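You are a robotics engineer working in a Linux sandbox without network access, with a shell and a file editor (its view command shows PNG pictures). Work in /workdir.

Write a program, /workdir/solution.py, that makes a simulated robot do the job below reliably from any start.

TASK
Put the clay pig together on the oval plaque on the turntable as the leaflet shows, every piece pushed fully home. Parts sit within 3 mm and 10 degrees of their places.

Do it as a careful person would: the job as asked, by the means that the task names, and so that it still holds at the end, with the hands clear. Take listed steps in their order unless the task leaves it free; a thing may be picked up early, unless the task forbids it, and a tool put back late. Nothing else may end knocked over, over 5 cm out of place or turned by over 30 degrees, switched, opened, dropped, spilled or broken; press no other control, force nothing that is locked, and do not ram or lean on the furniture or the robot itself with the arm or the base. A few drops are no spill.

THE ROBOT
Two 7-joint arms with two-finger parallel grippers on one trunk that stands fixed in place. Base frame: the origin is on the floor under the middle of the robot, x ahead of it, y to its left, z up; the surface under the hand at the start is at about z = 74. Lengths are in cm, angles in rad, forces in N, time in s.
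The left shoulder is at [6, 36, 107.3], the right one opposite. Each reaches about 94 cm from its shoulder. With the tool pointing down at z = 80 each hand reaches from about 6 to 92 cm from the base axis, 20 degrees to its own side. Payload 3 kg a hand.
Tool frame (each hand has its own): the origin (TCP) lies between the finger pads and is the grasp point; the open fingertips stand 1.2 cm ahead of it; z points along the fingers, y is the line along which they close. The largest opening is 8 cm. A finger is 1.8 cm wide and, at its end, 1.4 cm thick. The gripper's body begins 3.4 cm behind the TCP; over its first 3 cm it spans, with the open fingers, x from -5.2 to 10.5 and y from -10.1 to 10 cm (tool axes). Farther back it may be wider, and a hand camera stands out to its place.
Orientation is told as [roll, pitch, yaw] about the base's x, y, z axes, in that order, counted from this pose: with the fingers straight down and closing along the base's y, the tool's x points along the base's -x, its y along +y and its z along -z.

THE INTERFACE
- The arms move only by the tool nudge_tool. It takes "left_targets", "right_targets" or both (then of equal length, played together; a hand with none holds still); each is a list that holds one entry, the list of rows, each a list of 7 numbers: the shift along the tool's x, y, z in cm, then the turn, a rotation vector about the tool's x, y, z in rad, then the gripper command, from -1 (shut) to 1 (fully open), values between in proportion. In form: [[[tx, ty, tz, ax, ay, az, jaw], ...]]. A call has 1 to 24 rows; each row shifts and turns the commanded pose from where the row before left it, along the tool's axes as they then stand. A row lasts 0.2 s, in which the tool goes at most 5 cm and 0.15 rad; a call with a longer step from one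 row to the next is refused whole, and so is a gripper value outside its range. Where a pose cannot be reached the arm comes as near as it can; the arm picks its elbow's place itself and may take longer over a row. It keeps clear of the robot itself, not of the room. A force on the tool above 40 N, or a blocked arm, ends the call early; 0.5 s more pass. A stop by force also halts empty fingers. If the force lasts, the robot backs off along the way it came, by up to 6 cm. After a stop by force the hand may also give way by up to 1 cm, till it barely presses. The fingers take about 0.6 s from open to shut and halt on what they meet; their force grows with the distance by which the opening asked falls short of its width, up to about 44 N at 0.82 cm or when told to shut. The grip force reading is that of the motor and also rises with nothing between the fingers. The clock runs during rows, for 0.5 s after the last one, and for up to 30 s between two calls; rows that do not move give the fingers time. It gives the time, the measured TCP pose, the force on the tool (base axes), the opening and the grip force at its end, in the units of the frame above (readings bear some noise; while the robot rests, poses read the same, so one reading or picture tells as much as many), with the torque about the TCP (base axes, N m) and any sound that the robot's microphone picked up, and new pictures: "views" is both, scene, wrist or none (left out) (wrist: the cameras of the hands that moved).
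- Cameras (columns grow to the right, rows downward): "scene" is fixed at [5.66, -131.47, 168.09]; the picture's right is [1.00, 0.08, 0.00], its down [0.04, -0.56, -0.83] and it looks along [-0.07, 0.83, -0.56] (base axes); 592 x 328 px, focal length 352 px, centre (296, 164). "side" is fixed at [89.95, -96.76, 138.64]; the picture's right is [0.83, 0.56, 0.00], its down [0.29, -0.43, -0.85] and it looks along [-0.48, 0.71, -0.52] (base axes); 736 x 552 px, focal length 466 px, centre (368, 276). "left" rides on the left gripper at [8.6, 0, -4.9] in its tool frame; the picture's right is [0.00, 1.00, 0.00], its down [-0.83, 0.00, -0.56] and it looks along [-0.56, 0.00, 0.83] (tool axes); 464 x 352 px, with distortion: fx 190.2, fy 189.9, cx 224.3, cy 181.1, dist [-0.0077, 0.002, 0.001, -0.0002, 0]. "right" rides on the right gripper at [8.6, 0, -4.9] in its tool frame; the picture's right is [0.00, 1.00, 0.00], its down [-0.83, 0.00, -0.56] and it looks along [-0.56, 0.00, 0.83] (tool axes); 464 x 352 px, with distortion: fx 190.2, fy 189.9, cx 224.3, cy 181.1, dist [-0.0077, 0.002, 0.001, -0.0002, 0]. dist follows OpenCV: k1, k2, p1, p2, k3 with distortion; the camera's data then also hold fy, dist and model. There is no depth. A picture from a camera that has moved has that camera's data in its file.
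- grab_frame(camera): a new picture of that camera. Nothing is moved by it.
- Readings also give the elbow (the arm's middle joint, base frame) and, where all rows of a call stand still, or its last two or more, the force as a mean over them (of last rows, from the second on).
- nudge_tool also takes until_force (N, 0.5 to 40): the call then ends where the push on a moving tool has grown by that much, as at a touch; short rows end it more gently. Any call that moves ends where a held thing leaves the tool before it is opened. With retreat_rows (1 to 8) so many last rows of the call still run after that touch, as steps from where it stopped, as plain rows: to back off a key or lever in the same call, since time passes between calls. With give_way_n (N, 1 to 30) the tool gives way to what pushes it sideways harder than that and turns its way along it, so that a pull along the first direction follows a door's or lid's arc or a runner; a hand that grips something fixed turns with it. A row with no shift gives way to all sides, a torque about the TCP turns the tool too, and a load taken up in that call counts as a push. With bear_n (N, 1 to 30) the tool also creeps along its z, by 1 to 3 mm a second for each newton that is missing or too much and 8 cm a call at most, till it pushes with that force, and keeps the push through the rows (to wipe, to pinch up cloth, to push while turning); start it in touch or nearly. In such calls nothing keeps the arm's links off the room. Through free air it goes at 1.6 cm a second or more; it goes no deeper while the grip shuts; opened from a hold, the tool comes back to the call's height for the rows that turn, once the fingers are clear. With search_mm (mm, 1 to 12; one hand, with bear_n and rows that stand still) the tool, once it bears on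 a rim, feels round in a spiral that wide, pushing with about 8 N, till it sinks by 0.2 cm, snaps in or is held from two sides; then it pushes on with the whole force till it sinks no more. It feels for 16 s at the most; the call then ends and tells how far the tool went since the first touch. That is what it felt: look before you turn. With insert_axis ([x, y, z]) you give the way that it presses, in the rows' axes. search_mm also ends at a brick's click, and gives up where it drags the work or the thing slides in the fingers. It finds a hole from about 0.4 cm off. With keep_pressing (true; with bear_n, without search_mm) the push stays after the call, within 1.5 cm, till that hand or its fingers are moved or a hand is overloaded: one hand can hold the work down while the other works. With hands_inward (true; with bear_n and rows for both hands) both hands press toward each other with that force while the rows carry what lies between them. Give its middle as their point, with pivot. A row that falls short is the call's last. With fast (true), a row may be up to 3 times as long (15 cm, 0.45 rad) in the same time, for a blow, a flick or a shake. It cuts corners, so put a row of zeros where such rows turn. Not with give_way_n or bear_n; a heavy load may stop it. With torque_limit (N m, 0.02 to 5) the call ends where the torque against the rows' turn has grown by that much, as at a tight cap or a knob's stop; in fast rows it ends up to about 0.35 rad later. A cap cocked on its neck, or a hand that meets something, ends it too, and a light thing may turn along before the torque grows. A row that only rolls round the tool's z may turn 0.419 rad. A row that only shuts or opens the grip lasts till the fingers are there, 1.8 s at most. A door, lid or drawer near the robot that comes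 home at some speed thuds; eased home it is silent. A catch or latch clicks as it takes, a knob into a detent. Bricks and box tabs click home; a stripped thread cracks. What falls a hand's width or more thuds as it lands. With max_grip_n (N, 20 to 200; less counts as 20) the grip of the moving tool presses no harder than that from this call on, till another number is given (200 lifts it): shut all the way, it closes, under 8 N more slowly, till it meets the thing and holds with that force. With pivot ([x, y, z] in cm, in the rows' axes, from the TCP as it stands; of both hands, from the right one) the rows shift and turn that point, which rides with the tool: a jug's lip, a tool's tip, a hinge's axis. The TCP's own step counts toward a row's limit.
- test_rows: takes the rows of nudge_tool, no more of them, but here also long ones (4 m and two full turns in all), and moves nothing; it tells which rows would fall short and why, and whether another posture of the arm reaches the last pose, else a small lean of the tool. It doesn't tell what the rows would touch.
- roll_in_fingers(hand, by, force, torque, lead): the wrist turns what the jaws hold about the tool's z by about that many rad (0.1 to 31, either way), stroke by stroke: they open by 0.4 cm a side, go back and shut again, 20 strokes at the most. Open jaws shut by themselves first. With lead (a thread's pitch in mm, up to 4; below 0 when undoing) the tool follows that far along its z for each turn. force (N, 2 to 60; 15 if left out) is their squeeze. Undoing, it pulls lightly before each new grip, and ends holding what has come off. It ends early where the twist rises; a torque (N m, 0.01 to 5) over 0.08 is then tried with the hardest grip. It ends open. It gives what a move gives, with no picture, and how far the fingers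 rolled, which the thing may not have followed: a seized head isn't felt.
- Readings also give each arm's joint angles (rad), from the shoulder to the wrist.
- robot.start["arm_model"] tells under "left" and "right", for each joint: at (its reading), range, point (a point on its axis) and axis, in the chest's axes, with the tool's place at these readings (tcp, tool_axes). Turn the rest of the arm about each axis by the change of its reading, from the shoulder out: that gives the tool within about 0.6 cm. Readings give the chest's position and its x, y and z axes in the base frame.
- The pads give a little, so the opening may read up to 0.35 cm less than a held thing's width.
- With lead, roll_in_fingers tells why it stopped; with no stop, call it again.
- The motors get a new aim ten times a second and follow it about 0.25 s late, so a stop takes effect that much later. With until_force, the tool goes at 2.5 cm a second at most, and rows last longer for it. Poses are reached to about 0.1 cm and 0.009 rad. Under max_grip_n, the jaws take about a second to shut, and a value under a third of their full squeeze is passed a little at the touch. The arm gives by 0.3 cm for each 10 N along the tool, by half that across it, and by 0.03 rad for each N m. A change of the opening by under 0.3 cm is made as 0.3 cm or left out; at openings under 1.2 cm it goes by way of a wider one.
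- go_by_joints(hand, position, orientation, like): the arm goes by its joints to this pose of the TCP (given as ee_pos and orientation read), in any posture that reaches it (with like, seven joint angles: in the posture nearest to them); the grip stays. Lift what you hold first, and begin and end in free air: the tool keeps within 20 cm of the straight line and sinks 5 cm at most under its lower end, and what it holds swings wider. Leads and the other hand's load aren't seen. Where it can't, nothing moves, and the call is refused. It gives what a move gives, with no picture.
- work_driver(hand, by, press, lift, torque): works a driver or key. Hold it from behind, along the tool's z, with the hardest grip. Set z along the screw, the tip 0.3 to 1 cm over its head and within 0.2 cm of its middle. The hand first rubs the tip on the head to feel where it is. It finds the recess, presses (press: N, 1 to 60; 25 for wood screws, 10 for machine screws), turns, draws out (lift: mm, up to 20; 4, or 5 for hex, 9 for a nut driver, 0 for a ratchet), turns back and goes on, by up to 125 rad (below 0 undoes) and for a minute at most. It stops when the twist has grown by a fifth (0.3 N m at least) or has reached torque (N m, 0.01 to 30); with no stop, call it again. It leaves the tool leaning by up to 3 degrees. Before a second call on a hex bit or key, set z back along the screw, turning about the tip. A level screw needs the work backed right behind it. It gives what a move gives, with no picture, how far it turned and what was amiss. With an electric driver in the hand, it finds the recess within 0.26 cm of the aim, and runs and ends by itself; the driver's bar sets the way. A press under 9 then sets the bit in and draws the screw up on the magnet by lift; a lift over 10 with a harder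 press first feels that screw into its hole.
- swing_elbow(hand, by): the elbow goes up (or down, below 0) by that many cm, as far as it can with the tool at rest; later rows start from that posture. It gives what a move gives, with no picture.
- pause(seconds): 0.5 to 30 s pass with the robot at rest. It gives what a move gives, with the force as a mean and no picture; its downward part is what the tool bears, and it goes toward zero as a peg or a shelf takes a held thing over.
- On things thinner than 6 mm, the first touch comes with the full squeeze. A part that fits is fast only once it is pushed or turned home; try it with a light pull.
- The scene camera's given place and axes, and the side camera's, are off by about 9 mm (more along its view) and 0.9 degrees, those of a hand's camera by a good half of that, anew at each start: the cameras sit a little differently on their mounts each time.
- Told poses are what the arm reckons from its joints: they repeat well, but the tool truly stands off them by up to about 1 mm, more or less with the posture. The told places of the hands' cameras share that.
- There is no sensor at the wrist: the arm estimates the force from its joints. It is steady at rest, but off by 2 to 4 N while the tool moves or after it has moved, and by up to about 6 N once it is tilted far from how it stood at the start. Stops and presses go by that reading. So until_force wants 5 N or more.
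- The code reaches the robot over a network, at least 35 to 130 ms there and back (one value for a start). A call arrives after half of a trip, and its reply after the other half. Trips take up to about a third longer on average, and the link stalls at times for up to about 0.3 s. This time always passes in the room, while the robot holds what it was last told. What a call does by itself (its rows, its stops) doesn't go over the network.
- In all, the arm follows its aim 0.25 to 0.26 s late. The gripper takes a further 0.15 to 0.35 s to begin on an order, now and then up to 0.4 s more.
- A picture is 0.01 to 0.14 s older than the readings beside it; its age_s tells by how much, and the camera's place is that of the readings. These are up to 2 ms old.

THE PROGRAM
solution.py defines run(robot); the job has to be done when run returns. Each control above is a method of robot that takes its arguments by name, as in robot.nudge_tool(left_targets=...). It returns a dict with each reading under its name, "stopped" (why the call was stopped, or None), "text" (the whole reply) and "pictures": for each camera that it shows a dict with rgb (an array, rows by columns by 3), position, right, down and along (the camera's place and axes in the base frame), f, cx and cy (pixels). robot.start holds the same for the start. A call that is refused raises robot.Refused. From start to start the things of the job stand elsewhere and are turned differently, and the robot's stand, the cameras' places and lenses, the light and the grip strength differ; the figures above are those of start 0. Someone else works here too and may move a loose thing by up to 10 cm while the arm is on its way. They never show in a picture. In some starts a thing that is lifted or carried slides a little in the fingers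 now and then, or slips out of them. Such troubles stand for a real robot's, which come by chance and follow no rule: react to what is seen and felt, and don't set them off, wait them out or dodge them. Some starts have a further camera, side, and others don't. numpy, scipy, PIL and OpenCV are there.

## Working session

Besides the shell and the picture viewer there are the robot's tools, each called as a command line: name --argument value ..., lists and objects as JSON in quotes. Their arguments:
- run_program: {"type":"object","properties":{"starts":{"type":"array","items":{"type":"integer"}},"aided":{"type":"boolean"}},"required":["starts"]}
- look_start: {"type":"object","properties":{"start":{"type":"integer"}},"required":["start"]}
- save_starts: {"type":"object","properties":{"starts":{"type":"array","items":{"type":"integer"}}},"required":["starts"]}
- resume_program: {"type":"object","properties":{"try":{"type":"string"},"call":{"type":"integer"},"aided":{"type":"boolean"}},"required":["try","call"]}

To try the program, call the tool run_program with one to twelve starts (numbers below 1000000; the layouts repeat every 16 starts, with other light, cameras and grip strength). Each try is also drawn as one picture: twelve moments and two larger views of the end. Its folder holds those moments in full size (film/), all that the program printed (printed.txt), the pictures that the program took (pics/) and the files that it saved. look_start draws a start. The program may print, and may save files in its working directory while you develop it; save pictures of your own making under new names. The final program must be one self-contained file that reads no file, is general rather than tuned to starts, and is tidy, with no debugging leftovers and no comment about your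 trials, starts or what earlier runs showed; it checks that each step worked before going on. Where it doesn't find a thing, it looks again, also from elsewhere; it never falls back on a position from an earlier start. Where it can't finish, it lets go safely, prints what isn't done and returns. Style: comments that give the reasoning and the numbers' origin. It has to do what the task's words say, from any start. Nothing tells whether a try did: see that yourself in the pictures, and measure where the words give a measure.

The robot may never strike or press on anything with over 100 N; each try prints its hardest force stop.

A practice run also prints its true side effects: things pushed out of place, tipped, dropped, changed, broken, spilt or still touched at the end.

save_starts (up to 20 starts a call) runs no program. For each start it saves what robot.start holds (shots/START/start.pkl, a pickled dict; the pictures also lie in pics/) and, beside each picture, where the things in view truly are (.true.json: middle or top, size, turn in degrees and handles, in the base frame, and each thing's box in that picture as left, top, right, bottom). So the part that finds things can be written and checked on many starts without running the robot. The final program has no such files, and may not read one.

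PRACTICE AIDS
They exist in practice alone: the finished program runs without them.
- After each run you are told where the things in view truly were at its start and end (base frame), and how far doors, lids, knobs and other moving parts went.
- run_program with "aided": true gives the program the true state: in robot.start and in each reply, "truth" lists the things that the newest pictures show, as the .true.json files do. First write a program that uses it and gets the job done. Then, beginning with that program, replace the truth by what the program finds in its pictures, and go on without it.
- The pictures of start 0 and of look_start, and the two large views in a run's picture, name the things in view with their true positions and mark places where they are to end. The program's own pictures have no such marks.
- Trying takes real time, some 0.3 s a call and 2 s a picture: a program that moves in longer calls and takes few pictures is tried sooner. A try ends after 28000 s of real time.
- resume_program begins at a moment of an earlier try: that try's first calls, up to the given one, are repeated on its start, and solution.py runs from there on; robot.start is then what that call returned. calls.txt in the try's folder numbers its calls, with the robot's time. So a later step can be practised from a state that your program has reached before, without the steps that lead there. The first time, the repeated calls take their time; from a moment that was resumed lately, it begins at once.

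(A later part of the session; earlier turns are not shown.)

```bash
cd /workdir && wc -l src/*.py dev/*.py
```

```text
   103 src/a_maths.py
    89 src/b_kin.py
    87 src/c_solid.py
   107 src/d_parts.py
   248 src/e_view.py
   172 src/f_room.py
   191 src/g_rig.py
   312 src/h_plan.py
    84 src/i_scene.py
   103 src/j_eyes.py
   260 src/k_find.py
   113 src/m_job.py
   259 src/n_work.py
    62 dev/base.py
    25 dev/bench.py
    40 dev/cal1.py
    11 dev/collect.py
    17 dev/e1.py
     5 dev/e10.py
     6 dev/e11.py
    11 dev/e2.py
    20 dev/e3.py
    33 dev/e4.py
    25 dev/e5.py
    21 dev/e6.py
    11 dev/e7.py
    14 dev/e8.py
    14 dev/e9.py
     4 dev/ed.py
    57 dev/env.py
     9 dev/ev.py
    28 dev/events.py
    49 dev/fake.py
    34 dev/geo.py
    10 dev/hard.py
     9 dev/lay2.py
    20 dev/layouts.py
    45 dev/meas1.py
    12 dev/mk_bench.py
    22 dev/mk_tape.py
     6 dev/mont.py
    17 dev/ortho0.py
    41 dev/plan_all.py
    36 dev/sf1.py
    26 dev/sf2.py
    11 dev/shape_data.py
    44 dev/shape_fit.py
    73 dev/shapefit.py
    12 dev/show_gauge.py
    20 dev/sph.py
    24 dev/t_cleft.py
    20 dev/t_find.py
    19 dev/t_kin.py
     9 dev/t_off.py
    55 dev/x_base.py
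    46 dev/y_base.py
    61 dev/z_trace.py
  3262 total
```

```bash
cd /workdir && cat src/a_maths.py src/b_kin.py src/c_solid.py
```

```text
import contextlib
import functools
import itertools
from dataclasses import dataclass, field

import cv2
import numpy as np
from scipy import interpolate, linalg, ndimage, optimize
from scipy.sparse.csgraph import shortest_path
from scipy.spatial import ConvexHull
from scipy.spatial.transform import Rotation

# ----------------------------------------------------------------------------------------------
# Poses: 4 x 4 matrices, cm and rad
# ----------------------------------------------------------------------------------------------
DEG = np.pi / 180
EX, EY, EZ = np.eye(3)
TOOL_DOWN = np.diag([-1.0, 1.0, -1.0])      # the tool's axes at roll = pitch = yaw = 0
HANDS = ("left", "right")


def unit(v):
    v = np.asarray(v, float)
    return v / np.maximum(np.linalg.norm(v, axis=-1, keepdims=True), 1e-12)


def grid(*axes):
    """All combinations of the values on the axes, one to a row."""
    return np.stack(np.meshgrid(*axes, indexing="ij"), -1).reshape(-1, len(axes))


def turn(vector):
    return Rotation.from_rotvec(np.asarray(vector, float)).as_matrix()


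def turn_vector(matrix):
    return Rotation.from_matrix(matrix).as_rotvec()


def about(axis, angles):
    """Rotation matrices about coordinate axis 0, 1 or 2, for an array of angles."""
    angles = np.asarray(angles, float)
    i, j = (axis + 1) % 3, (axis + 2) % 3
    out = np.zeros(angles.shape + (3, 3))
    out[..., axis, axis] = 1
    out[..., i, i] = out[..., j, j] = np.cos(angles)
    out[..., j, i] = np.sin(angles)
    out[..., i, j] = -out[..., j, i]
    return out


def pose(rot=np.eye(3), at=(0, 0, 0)):
    rot, at = np.asarray(rot, float), np.asarray(at, float)
    out = np.zeros(np.broadcast_shapes(rot.shape[:-2], at.shape[:-1]) + (4, 4))
    out[..., :3, :3], out[..., :3, 3], out[..., 3, 3] = rot, at, 1
    return out


def inverse(T):
    rot = np.swapaxes(T[..., :3, :3], -1, -2)
    return pose(rot, -(rot @ T[..., :3, 3:])[..., 0])


def place(T, points):
    """The points (n x 3, or one) as they lie when their frame has the pose T (one, or a stack)."""
    points = np.asarray(points, float)
    if points.ndim == 1:
        return T[..., :3, :3] @ points + T[..., :3, 3]
    return points @ np.swapaxes(T[..., :3, :3], -1, -2) + T[..., None, :3, 3]


def shifted(T, by):
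    out = np.array(T)
    out[..., :3, 3] += by
    return out


def frame_from(z, x_near):
    """Axes with the given z, and x as near as may be to x_near."""
    z = unit(z)
    y = unit(np.cross(z, x_near))
    return np.stack([np.cross(y, z), y, np.broadcast_to(z, y.shape)], -1)


def angle_between(a, b):
    return np.arccos(np.clip(np.sum(unit(a) * unit(b), -1), -1, 1))


def turn_between(A, B):
    return np.arccos(np.clip((np.sum(A[..., :3, :3] * B[..., :3, :3], (-1, -2)) - 1) / 2, -1, 1))


def wrap(angle):
    return (angle + np.pi) % (2 * np.pi) - np.pi


def blend(A, B, shares):
    """Poses on the straight way from A to B."""
    shares = np.asarray(shares, float)[:, None]
    swing = turn_vector(A[:3, :3].T @ B[:3, :3])
    return pose(A[:3, :3] @ turn(shares * swing), A[:3, 3] + shares * (B[:3, 3] - A[:3, 3]))


# ----------------------------------------------------------------------------------------------
# The arms' kinematics. The lengths are those of robot.start["arm_model"] with all joints at zero,
# where the arm stands straight up and its joints turn about z, y, z, y, z, y, z.
# ----------------------------------------------------------------------------------------------
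UPPER_ARM = np.array([8.25, 0, 31.6])       # shoulder to elbow
FOREARM = np.array([-8.25, 0, 38.4])        # elbow to wrist
WRIST_TO_TCP = np.array([-8.8, 0, 20.7])
JOINT_MARGIN = 0.12                         # kept from each joint's end, so that short moves still fit


class Arm:
    def __init__(self, hand, start):
        model = start["arm_model"][hand]
        self.hand = hand
        self.side = 1 if hand == "left" else -1
        self.shoulder = np.add(start["chest position"], model["point"][0])
        self.sign = np.where(np.arange(7) % 2, 1, np.sign(model["axis"][0][2]))
        self.low, self.high = np.array(model["range"]).T

    def links(self, q):
        """The frames of the elbow, the forearm's end, the wrist and the tool, for joint angles q."""
        a = np.asarray(q) * self.sign
        upper = about(2, a[..., 0]) @ about(1, a[..., 1]) @ about(2, a[..., 2])
        lower = upper @ about(1, a[..., 3])
        twisted = lower @ about(2, a[..., 4])
        wrist = twisted @ about(1, a[..., 5])
        elbow_at = self.shoulder + upper @ UPPER_ARM
        wrist_at = elbow_at + lower @ FOREARM
        return (pose(lower, elbow_at), pose(twisted, wrist_at), pose(wrist, wrist_at),
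                pose(wrist @ about(2, a[..., 6]), wrist_at + wrist @ WRIST_TO_TCP))

    def tool(self, q):
        return self.links(q)[3]

    def postures(self, T, samples=110):
        """All joint angles that give the tool the pose T. With the last joint fixed the rest
        follows in closed form, so that joint is stepped through its range."""
        last = np.linspace(self.low[6], self.high[6], samples) * self.sign[6]
        wrist = T[:3, :3] @ about(2, -last)
        reach = T[:3, 3] - wrist @ WRIST_TO_TCP - self.shoulder
        upper, fore = np.linalg.norm(UPPER_ARM), np.linalg.norm(FOREARM)
        cosine = (np.sum(reach ** 2, 1) - upper ** 2 - fore ** 2) / (2 * upper * fore)
        bend = (np.arccos(np.clip(cosine, -1, 1)) + np.arctan2(UPPER_ARM[0], UPPER_ARM[2])
                - np.arctan2(FOREARM[0], FOREARM[2]))
        in_forearm = about(1, -bend) @ UPPER_ARM + FOREARM
        in_wrist = np.einsum("nji,nj->ni", wrist, reach)
        sine = -in_wrist[:, 1] / np.minimum(in_forearm[:, 0], -1e-6)
        keep = np.flatnonzero((np.abs(cosine) < 0.985) & (np.abs(sine) < 1))   # never quite stretched
        twist = np.arcsin(sine[keep])
        twist, keep = np.r_[twist, wrap(np.pi - twist)], np.r_[keep, keep]
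        nod = wrap(np.arctan2(in_forearm[keep, 0] * np.cos(twist), in_forearm[keep, 2])
                   - np.arctan2(in_wrist[keep, 0], in_wrist[keep, 2]))
        r = wrist[keep] @ about(1, -nod) @ about(2, -twist) @ about(1, -bend[keep])
        lean = np.arccos(np.clip(r[:, 2, 2], -1, 1))
        first, third = np.arctan2(r[:, 1, 2], r[:, 0, 2]), np.arctan2(r[:, 2, 1], -r[:, 2, 0])
        rest = np.c_[bend[keep], twist, nod, last[keep]]
        q = np.r_[np.c_[first, lean, third, rest],
                  np.c_[wrap(first + np.pi), -lean, wrap(third + np.pi), rest]] * self.sign
        return q[np.all((q > self.low + JOINT_MARGIN) & (q < self.high - JOINT_MARGIN), 1)]

    def awkwardness(self, q):
        """Small for an elbow that stands up over the line from shoulder to wrist, for an arm that is
        not stretched and for joints far from their ends."""
        room = np.minimum(q - self.low, self.high - q)
        return (0.5 * q[..., 0] ** 2 + 0.8 * q[..., 2] ** 2 + 0.3 * q[..., 4] ** 2
                + 6 * np.sum(np.maximum(0.5 - room, 0) ** 2, -1)
                + 6 * np.maximum(1.15 - q[..., 3], 0) ** 2)

    def follow(self, q, poses):
        """Joint angles along a run of tool poses when each step moves the joints least, as the
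        robot's own straight moves roughly do; None where that leaves the joints' ranges."""
        out = []
        for T in poses:
            for _ in range(8):
                near = self.tool(q + np.r_[np.zeros((1, 7)), 1e-4 * np.eye(7)])
                miss = np.c_[(T[:3, 3] - near[:, :3, 3]) / 30,
                             turn_vector(T[:3, :3] @ np.swapaxes(near[:, :3, :3], 1, 2))]
                if np.linalg.norm(miss[0]) < 1e-3:
                    break
                slope = (miss[0] - miss[1:]).T / 1e-4
                q = q + slope.T @ np.linalg.solve(slope @ slope.T + 1e-4 * np.eye(6), miss[0])
            else:
                return None
            if np.any(q < self.low + 0.03) or np.any(q > self.high - 0.03) or q[3] < 0.7:
                return None
            out.append(q)
        return np.array(out)


# ----------------------------------------------------------------------------------------------
# Shapes: every thing is a few convex solids, each of one colour
# ----------------------------------------------------------------------------------------------
def skin_of(triangles, spacing):
    """Points on the triangles, one to each cell of a grid that fine."""
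    n = int(np.linalg.norm(triangles - np.roll(triangles, 1, 1), axis=2).max() / spacing) + 1
    shares = np.array([(i, j, n - i - j) for i in range(n + 1) for j in range(n + 1 - i)]) / n
    points = np.r_[triangles.reshape(-1, 3), (shares @ triangles).reshape(-1, 3)]
    return points[np.unique(np.round(points / spacing), axis=0, return_index=True)[1]].astype(np.float32)


class Solid:
    def __init__(self, points, colour):
        hull = ConvexHull(points)
        self.points, self.colour = np.asarray(points, float)[hull.vertices], colour
        self.planes = np.unique(hull.equations.round(5), axis=0).astype(np.float32)
        self.middle = (self.points.min(0) + self.points.max(0)) / 2
        self.radius = np.linalg.norm(self.points - self.middle, axis=1).max()
        self.skin = skin_of(hull.points[hull.simplices], 0.3 if self.radius < 6 else 0.6)

    def outside(self, points):
        """Roughly how far the points lie outside it; below zero inside."""
        return (points @ self.planes[:, :3].T + self.planes[:, 3]).max(-1)

    def entry(self, origin, rays):
        """How far along each unit ray from origin the solid begins; infinite where it is missed."""
        out = np.full(len(rays), np.inf)
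        along = rays @ (self.middle - origin)
        hits = np.flatnonzero(np.sum((self.middle - origin) ** 2) - along ** 2 < self.radius ** 2)
        depths = -np.float32(self.planes[:, :3] @ origin + self.planes[:, 3])
        for near in np.array_split(hits, len(hits) * len(depths) // 100000 + 1) if len(hits) else ():
            slope = np.float32(rays[near]) @ self.planes[:, :3].T
            t = depths / np.where(slope == 0, 1e-12, slope)
            first, last = np.where(slope < 0, t, -np.inf).max(1), np.where(slope >= 0, t, np.inf).min(1)
            out[near] = np.where((first < last) & (last > 0), first, np.inf)
        return out


def lathe(profile, stretch=1.0, sides=28, rings=0):
    """Points of a shape turned about z from (height, radius) pairs; stretch scales its y."""
    z, r = np.array(profile, float).T
    if rings:
        steps = np.linspace(0, len(z) - 1, rings)
        z, r = interpolate.CubicSpline(np.arange(len(z)), np.c_[z, r])(steps).T
    a = 2 * np.pi * np.arange(sides) / sides
    return np.stack([np.outer(r, np.cos(a)), stretch * np.outer(r, np.sin(a)),
                     np.outer(z, np.ones(sides))], -1).reshape(-1, 3)


def ball(at, radii):
    a = np.linspace(0.15, np.pi - 0.15, 7)
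    return lathe(np.c_[np.cos(a), np.sin(a)], sides=12) * radii * 1.015 + at


def box(low, high):
    return np.array(list(itertools.product(*zip(low, high))), float)


def cut(points, faces):
    """The points, with those beyond the faces (poses, z outward) drawn in toward the middle."""
    centre = points.mean(0)
    for face in faces:
        over = (points - centre) @ face[:3, 2] / ((face[:3, 3] - centre) @ face[:3, 2])
        points = centre + (points - centre) / np.maximum(over, 1)[:, None]
    return points


def mark(face, radius, stretch=1.0, sides=14):
    """A dark spot on a face: the mouth of a hole or a painted mark."""
    return Solid(place(face, lathe([(0, radius), (0.03, radius)], stretch, sides)), "dark")


def face_at(at, azimuth, elevation):
    """A face of the pig, which looks along -y; azimuth 90 is its +x side (degrees). The face's z
    points outward and its x lies level, or across the pig where it faces sideways or up."""
    a, e = azimuth * DEG, elevation * DEG
    out = np.array([np.sin(a) * np.cos(e), -np.cos(a) * np.cos(e), np.sin(e)])
    return pose(frame_from(out, EX), at)


@dataclass(eq=False)
class Thing:
    kind: str
    solids: list
    T: np.ndarray
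```

```bash
cd /workdir && cat src/d_parts.py src/e_view.py
```

```text
# ----------------------------------------------------------------------------------------------
# The kit. Sizes are the parts' outlines as the hand cameras show them; profiles are (height,
# radius). A part's origin is the middle of the face that it sits on, its z points away from that
# face, and the pig looks along -y.
# ----------------------------------------------------------------------------------------------
DOWEL = 1.22                # how far dowels and pegs stand out
DOWEL_RADIUS = 0.275
HOLE_RADIUS = 0.29
PLAQUE_TOP, ROD_TOP, ROD_AT = 1.32, 10.0, 1.2
BODY_TOP, COLLAR_TOP, HEAD_TOP = 5.51, 1.155, 4.68
PEGS = {"trotter": [(2.62, -3.62), (-2.62, -3.62)], "apple": [(5.74, 0)]}
ARM_FACES = [face_at((s * 1.70, -1.58, 3.63), s * 46, 25.5) for s in (1, -1)]
TAIL_FACE = face_at((0, 2.56, 2.0), 180, 26)
EAR_FACES = [face_at((s * 1.945, 0, 3.81), s * 90, 41) for s in (1, -1)]
SNOUT_FACE = face_at((0, -2.37, 2.17), 0, 20)
HAT_FACE = pose(at=(0, 0, HEAD_TOP))
UNDERSIDE = pose(about(0, np.pi))


def rounded(profile, stretch=1.0, sides=28):
    return lathe(profile, stretch, sides, rings=2 * len(profile) - 1)


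def pin(foot, tip):
    """A dowel or peg on the z axis, chamfered at its tip."""
    shoulder = tip - 0.19 * np.sign(tip - foot)
    return lathe([(foot, DOWEL_RADIUS), (shoulder, DOWEL_RADIUS), (tip, DOWEL_RADIUS - 0.125)], sides=16)


def make_shapes():
    dowel = Solid(pin(0, -DOWEL), "wood")
    torso = cut(rounded([(0, 1.88), (0.6, 2.49), (1.4, 2.79), (2.3, 2.81), (3.3, 2.72), (4.4, 2.39),
                         (BODY_TOP, 1.58)], sides=48), ARM_FACES)
    head_faces = EAR_FACES + [SNOUT_FACE, HAT_FACE]
    skull = cut(rounded([(0, 1.53), (0.5, 2.18), (1.2, 2.6), (2.1, 2.75), (3.1, 2.59), (4.0, 2.12),
                         (HEAD_TOP + 0.02, 1.23)], sides=48), head_faces)
    rod = np.r_[box((-0.4, -0.4, PLAQUE_TOP), (0.4, 0.4, ROD_TOP - 0.25)),
                box((-0.17, -0.17, ROD_TOP - 0.1), (0.17, 0.17, ROD_TOP))]
    return {
        "plaque": [Solid(lathe([(0, 7.93), (PLAQUE_TOP - 0.35, 7.98), (PLAQUE_TOP, 7.75)], 0.78, 48), "cream"),
                   Solid(rod + (0, ROD_AT, 0), "wood")]
        + [Solid(pin(0, 1.27) + (*at, PLAQUE_TOP), "wood") for at in PEGS["trotter"] + PEGS["apple"]],
        "body": [Solid(cut(torso, [TAIL_FACE]), "clay"),
                 Solid(torso[(place(inverse(TAIL_FACE), torso)[:, 1] < -2.7) & (torso[:, 1] > 0)], "clay"),
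                 mark(pose(about(2, np.pi / 4), (0, 0, BODY_TOP)), 0.594, sides=4)]
        + [mark(face, HOLE_RADIUS) for face in ARM_FACES + [TAIL_FACE]],
        "head": [Solid(skull, "clay")] + [mark(face, HOLE_RADIUS) for face in head_faces]
        + [Solid(ball((s * 1.147, -2.05, 3.6), 0.235), "dark") for s in (1, -1)],
        "collar": [Solid(rounded([(0, 1.83), (0.58, 2.11), (COLLAR_TOP, 1.86)]), "red"),
                   mark(pose(at=(0, 0, COLLAR_TOP)), 0.63), mark(UNDERSIDE, 0.63)],
        "apple": [Solid(rounded([(0, 0.79), (0.4, 1.11), (1.0, 1.3), (1.6, 1.31), (2.16, 1.14), (2.45, 0.62),
                                 (2.5, 0.05)]), "red"),
                  Solid(ball((0, 0, 2.62), (0.13, 0.13, 0.35)), "dark"), mark(UNDERSIDE, HOLE_RADIUS)],
        "trotter": [Solid(rounded([(0, 0.98), (0.4, 1.18), (0.9, 1.225), (1.4, 1.155), (1.93, 0.87), (2.15, 0.43),
                                   (2.2, 0.03)], 1.345), "clay"), mark(UNDERSIDE, HOLE_RADIUS)],
        "arm": [Solid(rounded([(0, 0.70), (0.7, 0.83), (1.5, 0.865), (2.1, 0.83), (2.67, 0.70), (2.93, 0.34),
                               (2.98, 0.03)]), "clay"), dowel],
        "ear": [Solid(rounded([(0, 0.86), (0.4, 1.01), (0.9, 1.07), (1.5, 0.97), (2.1, 0.65), (2.7, 0.16)],
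                              0.54), "clay"), dowel],
        "snout": [Solid(rounded([(0, 1.01), (0.73, 1.135), (1.46, 1.02)]), "clay"), dowel]
        + [mark(pose(at=(s * 0.42, 0, 1.46)), 0.2, 1.45) for s in (1, -1)],
        "tail": [Solid(lathe([(0, 0.65), (2.19, 0.667)]), "clay"), dowel],
        "hat": [Solid(rounded([(0, 0.88), (0.5, 0.92), (1.1, 0.86), (1.7, 0.71), (2.4, 0.45)]), "red"), dowel,
                Solid(lathe([(2.4, 0.45), (2.8, 0.2)]), "red"), Solid(ball((0, 0, 2.99), 0.28), "white")],
    }


SHAPES = make_shapes()


@dataclass
class Kind:
    waist: float            # the height at which the part is widest, and so is gripped
    width: float            # across x there
    depth: float            # across y there
    turns: int              # in how many turns about z it looks the same; 0 for a round part
    stroke: float           # how far it slides from the first touch till it is home
    tilts: tuple            # degrees from upright at which it rests on a top; the first is the handiest


KINDS = {
    "body": Kind(2.9, 5.5, 5.5, 1, ROD_TOP - PLAQUE_TOP, (0,)),
    "apple": Kind(1.35, 2.6, 2.6, 0, 1.27, (0,)),
    "trotter": Kind(1.0, 2.35, 3.2, 1, 1.27, (0, 180)),
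    "arm": Kind(1.5, 1.68, 1.68, 0, DOWEL, (90, 0)),
    "collar": Kind(0.6, 4.1, 4.1, 0, ROD_TOP - PLAQUE_TOP - BODY_TOP, (0,)),
    "tail": Kind(1.5, 1.35, 1.35, 0, DOWEL, (90, 0)),
    "head": Kind(2.15, 5.35, 5.35, 1, ROD_TOP - PLAQUE_TOP - BODY_TOP - COLLAR_TOP, (0,)),
    "snout": Kind(0.73, 2.25, 2.25, 2, DOWEL, (90, 0, 180)),
    "ear": Kind(0.95, 2.13, 1.2, 2, DOWEL, (90, 0)),
    "hat": Kind(0.9, 1.8, 1.8, 0, DOWEL, (106, 0)),
}

# The leaflet's order: each part's kind, the part that takes it, and its place on that one.
STEPS = ([("body", "plaque", pose(at=(0, ROD_AT, PLAQUE_TOP)))]
         + [(kind, "plaque", pose(at=(*at, PLAQUE_TOP))) for kind in ("apple", "trotter") for at in PEGS[kind]]
         + [("arm", "body", face) for face in ARM_FACES]
         + [("collar", "plaque", pose(at=(0, ROD_AT, PLAQUE_TOP + BODY_TOP))), ("tail", "body", TAIL_FACE),
            ("head", "plaque", pose(at=(0, ROD_AT, PLAQUE_TOP + BODY_TOP + COLLAR_TOP))),
            ("snout", "head", SNOUT_FACE)]
         + [("ear", "head", face) for face in EAR_FACES] + [("hat", "head", HAT_FACE)])


def thing_at(kind, T):
    return Thing(kind, SHAPES[kind], T)


# ----------------------------------------------------------------------------------------------
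# Pictures, and fitting shapes to their edges
# ----------------------------------------------------------------------------------------------
def step(x):
    return 0.5 + 0.5 * np.tanh(x)


class View:
    """A hand camera's picture. Colours are told by ratios, which shade leaves alone: warmth,
    log(R / B), is 0.6 on the wood and 0.1 on the clay; redness is 0 on both and 0.27 on red parts."""

    def __init__(self, picture, hand, T, balance=(1, 1, 1)):
        self.hand, self.T = hand, T
        self.focal = np.array([picture["f"], picture.get("fy", picture["f"])])
        self.centre = np.array([picture["cx"], picture["cy"]])
        self.dist = np.array(picture.get("dist", np.zeros(5)), float)
        self.rgb = picture["rgb"] * np.array(balance, np.float32)
        self.size = np.array(self.rgb.shape[1::-1])
        self.screens = []           # the fingers: things that hide others in this picture only

    def project(self, points, T=None):
        """Pixels of points given in the base frame, or in a frame with the pose T."""
        p = place(inverse(self.T) if T is None else inverse(self.T) @ T, points)
        return self.pixels(p)

    def pixels(self, p):
        depth = np.maximum(p[..., 2], 0.5)
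        x, y = p[..., 0] / depth, p[..., 1] / depth
        k1, k2, p1, p2, k3 = self.dist
        r = np.minimum(x * x + y * y, 4)
        grow = 1 + r * (k1 + r * (k2 + r * k3))
        return np.stack([x * grow + 2 * p1 * x * y + p2 * (r + 2 * x * x),
                         y * grow + p1 * (r + 2 * y * y) + 2 * p2 * x * y], -1) * self.focal + self.centre

    def rays(self, pixels):
        flat = (pixels - self.centre) / self.focal
        for _ in range(2):
            flat = flat + (pixels - self.pixels(np.c_[flat, np.ones(len(flat))])) / self.focal
        return unit(np.c_[flat, np.ones(len(flat))] @ self.T[:3, :3].T)

    def holds(self, pixels, border=2):
        return np.all((pixels > border) & (pixels < self.size - 1 - border), -1)

    def coarse_rays(self):
        return self.rays(grid(*[np.arange(1.5, n, 4) for n in self.size[::-1]])[:, ::-1])

    def spread(self, values):
        """A value to each of the coarse rays, as a picture."""
        return cv2.resize(values.reshape(-1, len(np.arange(1.5, self.size[0], 4))).astype(np.float32), tuple(self.size))

    def covered(self, things):
        """A mask of the pixels that the things and the fingers fill, with a margin."""
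        hit = first_hits(self.screens + list(things), self.T[:3, 3], self.coarse_rays())[0]
        return cv2.dilate(self.spread(np.isfinite(hit)), np.ones((5, 5))) > 0.3

    def scale(self, point):
        """Pixels to the cm at that point."""
        return self.focal[0] / np.linalg.norm(point - self.T[:3, 3], axis=-1)

    def sample(self, pixels, image=None):
        flat = pixels.reshape(-1, 2).astype(np.float32)
        image = self.rgb if image is None else image
        if not len(flat):
            return np.zeros(pixels.shape[:-1] + image.shape[2:])
        out = [cv2.remap(image, flat[None, i:i + 30000], None, cv2.INTER_LINEAR,
                         borderMode=cv2.BORDER_REPLICATE)[0] for i in range(0, len(flat), 30000)]
        return np.concatenate(out).reshape(pixels.shape[:-1] + image.shape[2:])


def tones(rgb):
    """Lightness, warmth and redness. The 6 keeps the grain of dark pixels out of the ratios."""
    r, g, b = np.moveaxis(np.log(rgb + 6), -1, 0)
    return (r + g + b) / 3, r - b, (r - g) - 0.62 * (g - b)


def looks_like(colour, light, warmth, redness):
    if colour in ("clay", "white", "cream", "paper"):
        return step((0.38 - warmth) / 0.07) * step((0.14 - redness) / 0.05)
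    if colour == "red":
        return step((redness - 0.13) / 0.05)
    if colour == "wood":
        return step((warmth - 0.27) / 0.08) * step((0.15 - redness) / 0.05)
    return np.ones_like(light)


def first_hits(things, origin, rays, but=None):
    """For each ray the distance to the first solid that it meets, and that solid's colour."""
    distance, colour = np.full(len(rays), np.inf), np.full(len(rays), "", "U5")
    for thing in things:
        own, own_rays = place(inverse(thing.T), origin), rays @ thing.T[:3, :3]
        for solid in thing.solids:
            if but is None or thing is not but[0] or solid is not but[1]:
                t = solid.entry(own, own_rays)
                colour[t < distance] = solid.colour
                distance = np.minimum(distance, t)
    return distance, colour


def unhidden(camera, points, things):
    rays = points - camera[:3, 3]
    return first_hits(things, camera[:3, 3], unit(rays))[0] > np.linalg.norm(rays, axis=1) - 0.2


def outline(view, thing, others, spacing=2.0):
    """The thing's edges as they should show: points in its own frame, the outward direction in the
    picture, and the colour inside. Hidden edges are left out, and those against the same colour."""
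    points, normals, colours = [np.zeros((0, 3))], [np.zeros((0, 2))], []
    eye = view.T[:3, 3]
    around = [thing] + view.screens + list(others)
    for solid in thing.solids:
        seen = place(inverse(view.T) @ thing.T, solid.points)
        uv = view.pixels(seen)
        if solid.colour == "vague" or seen[:, 2].min() < 1 or np.any(uv.max(0) < 0) or np.any(uv.min(0) > view.size):
            continue
        ring = cv2.convexHull(uv.astype(np.float32), returnPoints=False).ravel()
        ring = np.r_[ring, ring[0]]
        length = np.r_[0, np.cumsum(np.linalg.norm(np.diff(uv[ring], axis=0), axis=1))]
        if length[-1] < 5:
            continue
        count = int(np.clip(length[-1] / spacing, 8, 110))
        s = (np.arange(count) + 0.5) * length[-1] / count
        ahead, behind = (np.c_[[np.interp((s + d) % length[-1], length, c) for c in uv[ring].T]].T
                         for d in (0.7, -0.7))
        normal = unit((ahead - behind) @ [[0, -1], [1, 0]])
        own = np.c_[[np.interp(s, length, c) for c in solid.points[ring].T]].T
        world, pixels = place(thing.T, own), view.project(own, thing.T)
        keep = view.holds(pixels, 3)
        if not keep.any():
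            continue
        own, normal, world, pixels = own[keep], normal[keep], world[keep], pixels[keep]
        far = np.linalg.norm(world - eye, axis=1)
        distance, colour = first_hits(around, eye, view.rays(np.r_[pixels, pixels + 1.5 * normal]), (thing, solid))
        (on, beside), behind = distance.reshape(2, -1), colour[len(own):]
        keep = (on > far - 0.04) & (beside > far - 0.6) & (behind != solid.colour)
        points.append(own[keep])
        normals.append(normal[keep])
        colours += [solid.colour] * keep.sum()
    return np.concatenate(points), np.concatenate(normals), np.array(colours, "U5")


def find_edges(view, pixels, normals, colours, reach):
    """For each expected edge point: how many pixels outward the edge really is, and a weight."""
    offsets = np.arange(-np.ceil(reach) - 2, np.ceil(reach) + 2.1, 0.5)
    line = pixels[:, None] + offsets[:, None] * normals[:, None]
    beside = 0.7 * normals[:, None] @ [[0, -1], [1, 0]]
    rgb = (view.sample(line - beside) + view.sample(line + beside)) / 2
    tone = np.stack(tones(rgb), -1)
    inner, change = tone[:, 1:-7], tone[:, 6:-2] - tone[:, 2:-6]
    strength = np.linalg.norm(change * [0.8, 1.6, 3.0], axis=-1)
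    for colour in set(colours):
        rows = colours == colour
        if colour == "dark":
            strength[rows] = np.maximum(change[rows, :, 0], 0)
        else:
            strength[rows] *= looks_like(colour, *np.moveaxis(inner[rows], -1, 0))
    best = np.argmax(strength * np.exp(-0.5 * (offsets[4:-4] / reach) ** 2), 1)
    rows = np.arange(len(pixels))
    # The edge lies where the colour is halfway between those 2 px to either side.
    window = rgb[rows[:, None], best[:, None] + np.arange(9)]
    span = window[:, :2].mean(1) - window[:, -2:].mean(1)
    share = np.einsum("nsc,nc->ns", window - window[:, -2:].mean(1)[:, None], span)
    share /= np.maximum(np.sum(span ** 2, 1), 1)[:, None]
    fine = np.clip(0.5 * share[:, 1:-1].sum(1) - 1.75, -1, 1)
    return offsets[4:-4][best] + fine, step((strength[rows, best] - 0.16) / 0.06)


def match_edges(view, thing, others, reach):
    """The thing's outline points, their outward directions, where the edges are and their weights."""
    points, normals, colours = outline(view, thing, others)
    if not len(points):
        return points, normals, normals, np.zeros(0)
    pixels = view.project(points, thing.T)
    offsets, weights = find_edges(view, pixels, normals, colours, reach)
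    return points, normals, pixels + offsets[:, None] * normals, weights


def belief(shift, swing, axes=np.eye(3)):
    """The weight of a first guess, from its spread along (cm) and about (rad) three axes."""
    both = np.kron(np.eye(2), axes)
    return both @ np.diag(1 / np.r_[np.broadcast_to(shift, 3), np.broadcast_to(swing, 3)] ** 2) @ both.T


def middle(thing):
    return place(thing.T, thing.solids[0].middle)


def fit(things, views, others, beliefs, reaches=(4, 2.5, 1.5), mount_belief=None, riders=()):
    """Moves the things till their outlines lie on the pictures' edges, looking as many pixels to
    either side as each of reaches says. Riders move with the first thing. With mount_belief the
    cameras' seats on their hands are corrected too. Returns, for each thing, how many outline
    points found their edge, of how many."""
    mounts = HANDS * (mount_belief is not None)
    weight = linalg.block_diag(*beliefs, *[mount_belief] * len(mounts))
    moved = np.zeros(len(weight))
    members = list(enumerate(things)) + [(0, rider) for rider in riders]
    around = [thing for _, thing in members] + list(others)
    for reach in reaches:
        matches = [(i, thing, view, *match_edges(view, thing, [t for t in around if t is not thing], reach))
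                   for i, thing in members for view in views]
        for _ in range(4):
            normal, pull, tally = weight.copy(), -weight @ moved, np.zeros((len(things), 2))
            pivots = [middle(thing) for thing in things]
            for i, thing, view, points, normals, edges, trust in matches:
                world = place(thing.T, points)
                p = place(inverse(view.T), world)
                miss = np.sum((edges - view.pixels(p)) * normals, 1)
                slope = normals * view.focal / p[:, 2:]
                slope = np.c_[slope, -np.sum(slope * p[:, :2], 1) / p[:, 2]]
                in_base = slope @ view.T[:3, :3].T
                rows = np.zeros((len(p), len(weight) // 6, 6))
                rows[:, i] = np.c_[in_base, np.cross(world - pivots[i], in_base)]
                if mounts:
                    rows[:, len(things) + mounts.index(view.hand)] = -np.c_[slope, np.cross(p, slope)]
                rows = rows.reshape(len(p), len(weight))
                # Wrong edges are many pixels off and right ones a fraction of one. Over 12 px to the cm,
                # more and finer pixels tell no more, since the shapes are only good to 0.4 mm.
                scale = view.scale(pivots[i])
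                w = trust / (1 + (miss / (0.4 * reach)) ** 2) / (1 + (scale / 12) ** 3)
                # That, and 0.3 px for blur and shade, may make a whole outline too large or too small.
                swell = rows.T @ w / (w.sum() + 1 / (0.3 ** 2 + (0.04 * scale) ** 2))
                normal += rows.T @ (w[:, None] * (rows - swell))
                pull += rows.T @ (w * miss) - swell * (w @ miss)
                tally[i] += np.sum(trust * np.exp(-0.5 * (miss / 0.8) ** 2)), len(miss)
            change = np.linalg.solve(normal, pull).reshape(-1, 6)
            moved += change.ravel()
            for i, thing in members:
                thing.T = pose(turn(change[i, 3:]), pivots[i] + change[i, :3]) @ shifted(thing.T, -pivots[i])
            for view in views if mounts else ():
                d = change[len(things) + mounts.index(view.hand)]
                view.T = view.T @ pose(turn(d[3:]), d[:3])
    return tally


def refit(thing, views, others, weight, moves=(), good=0.7):
    """Fits the thing from where it is thought to be, and, unless that share of its outline then lies
    on edges, also after each of the moves (shift and turn about its middle). Returns the best share,
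    which a short outline cannot make large, and the number of outline points."""
    start, pivot, results = thing.T, middle(thing), []
    for move in np.r_[np.zeros((1, 6)), np.reshape(moves, (-1, 6))]:
        thing.T = pose(turn(move[3:]), pivot + move[:3]) @ shifted(start, -pivot)
        found, count = fit([thing], views, others, [weight], (5, 2.5, 1.5))[0]
        results.append((found / (count + 10) - 0.04 * move.any(), count, thing.T))
        if results[0][0] > good:
            break
    share, count, thing.T = max(results, key=lambda result: result[0])
    return share, count
```

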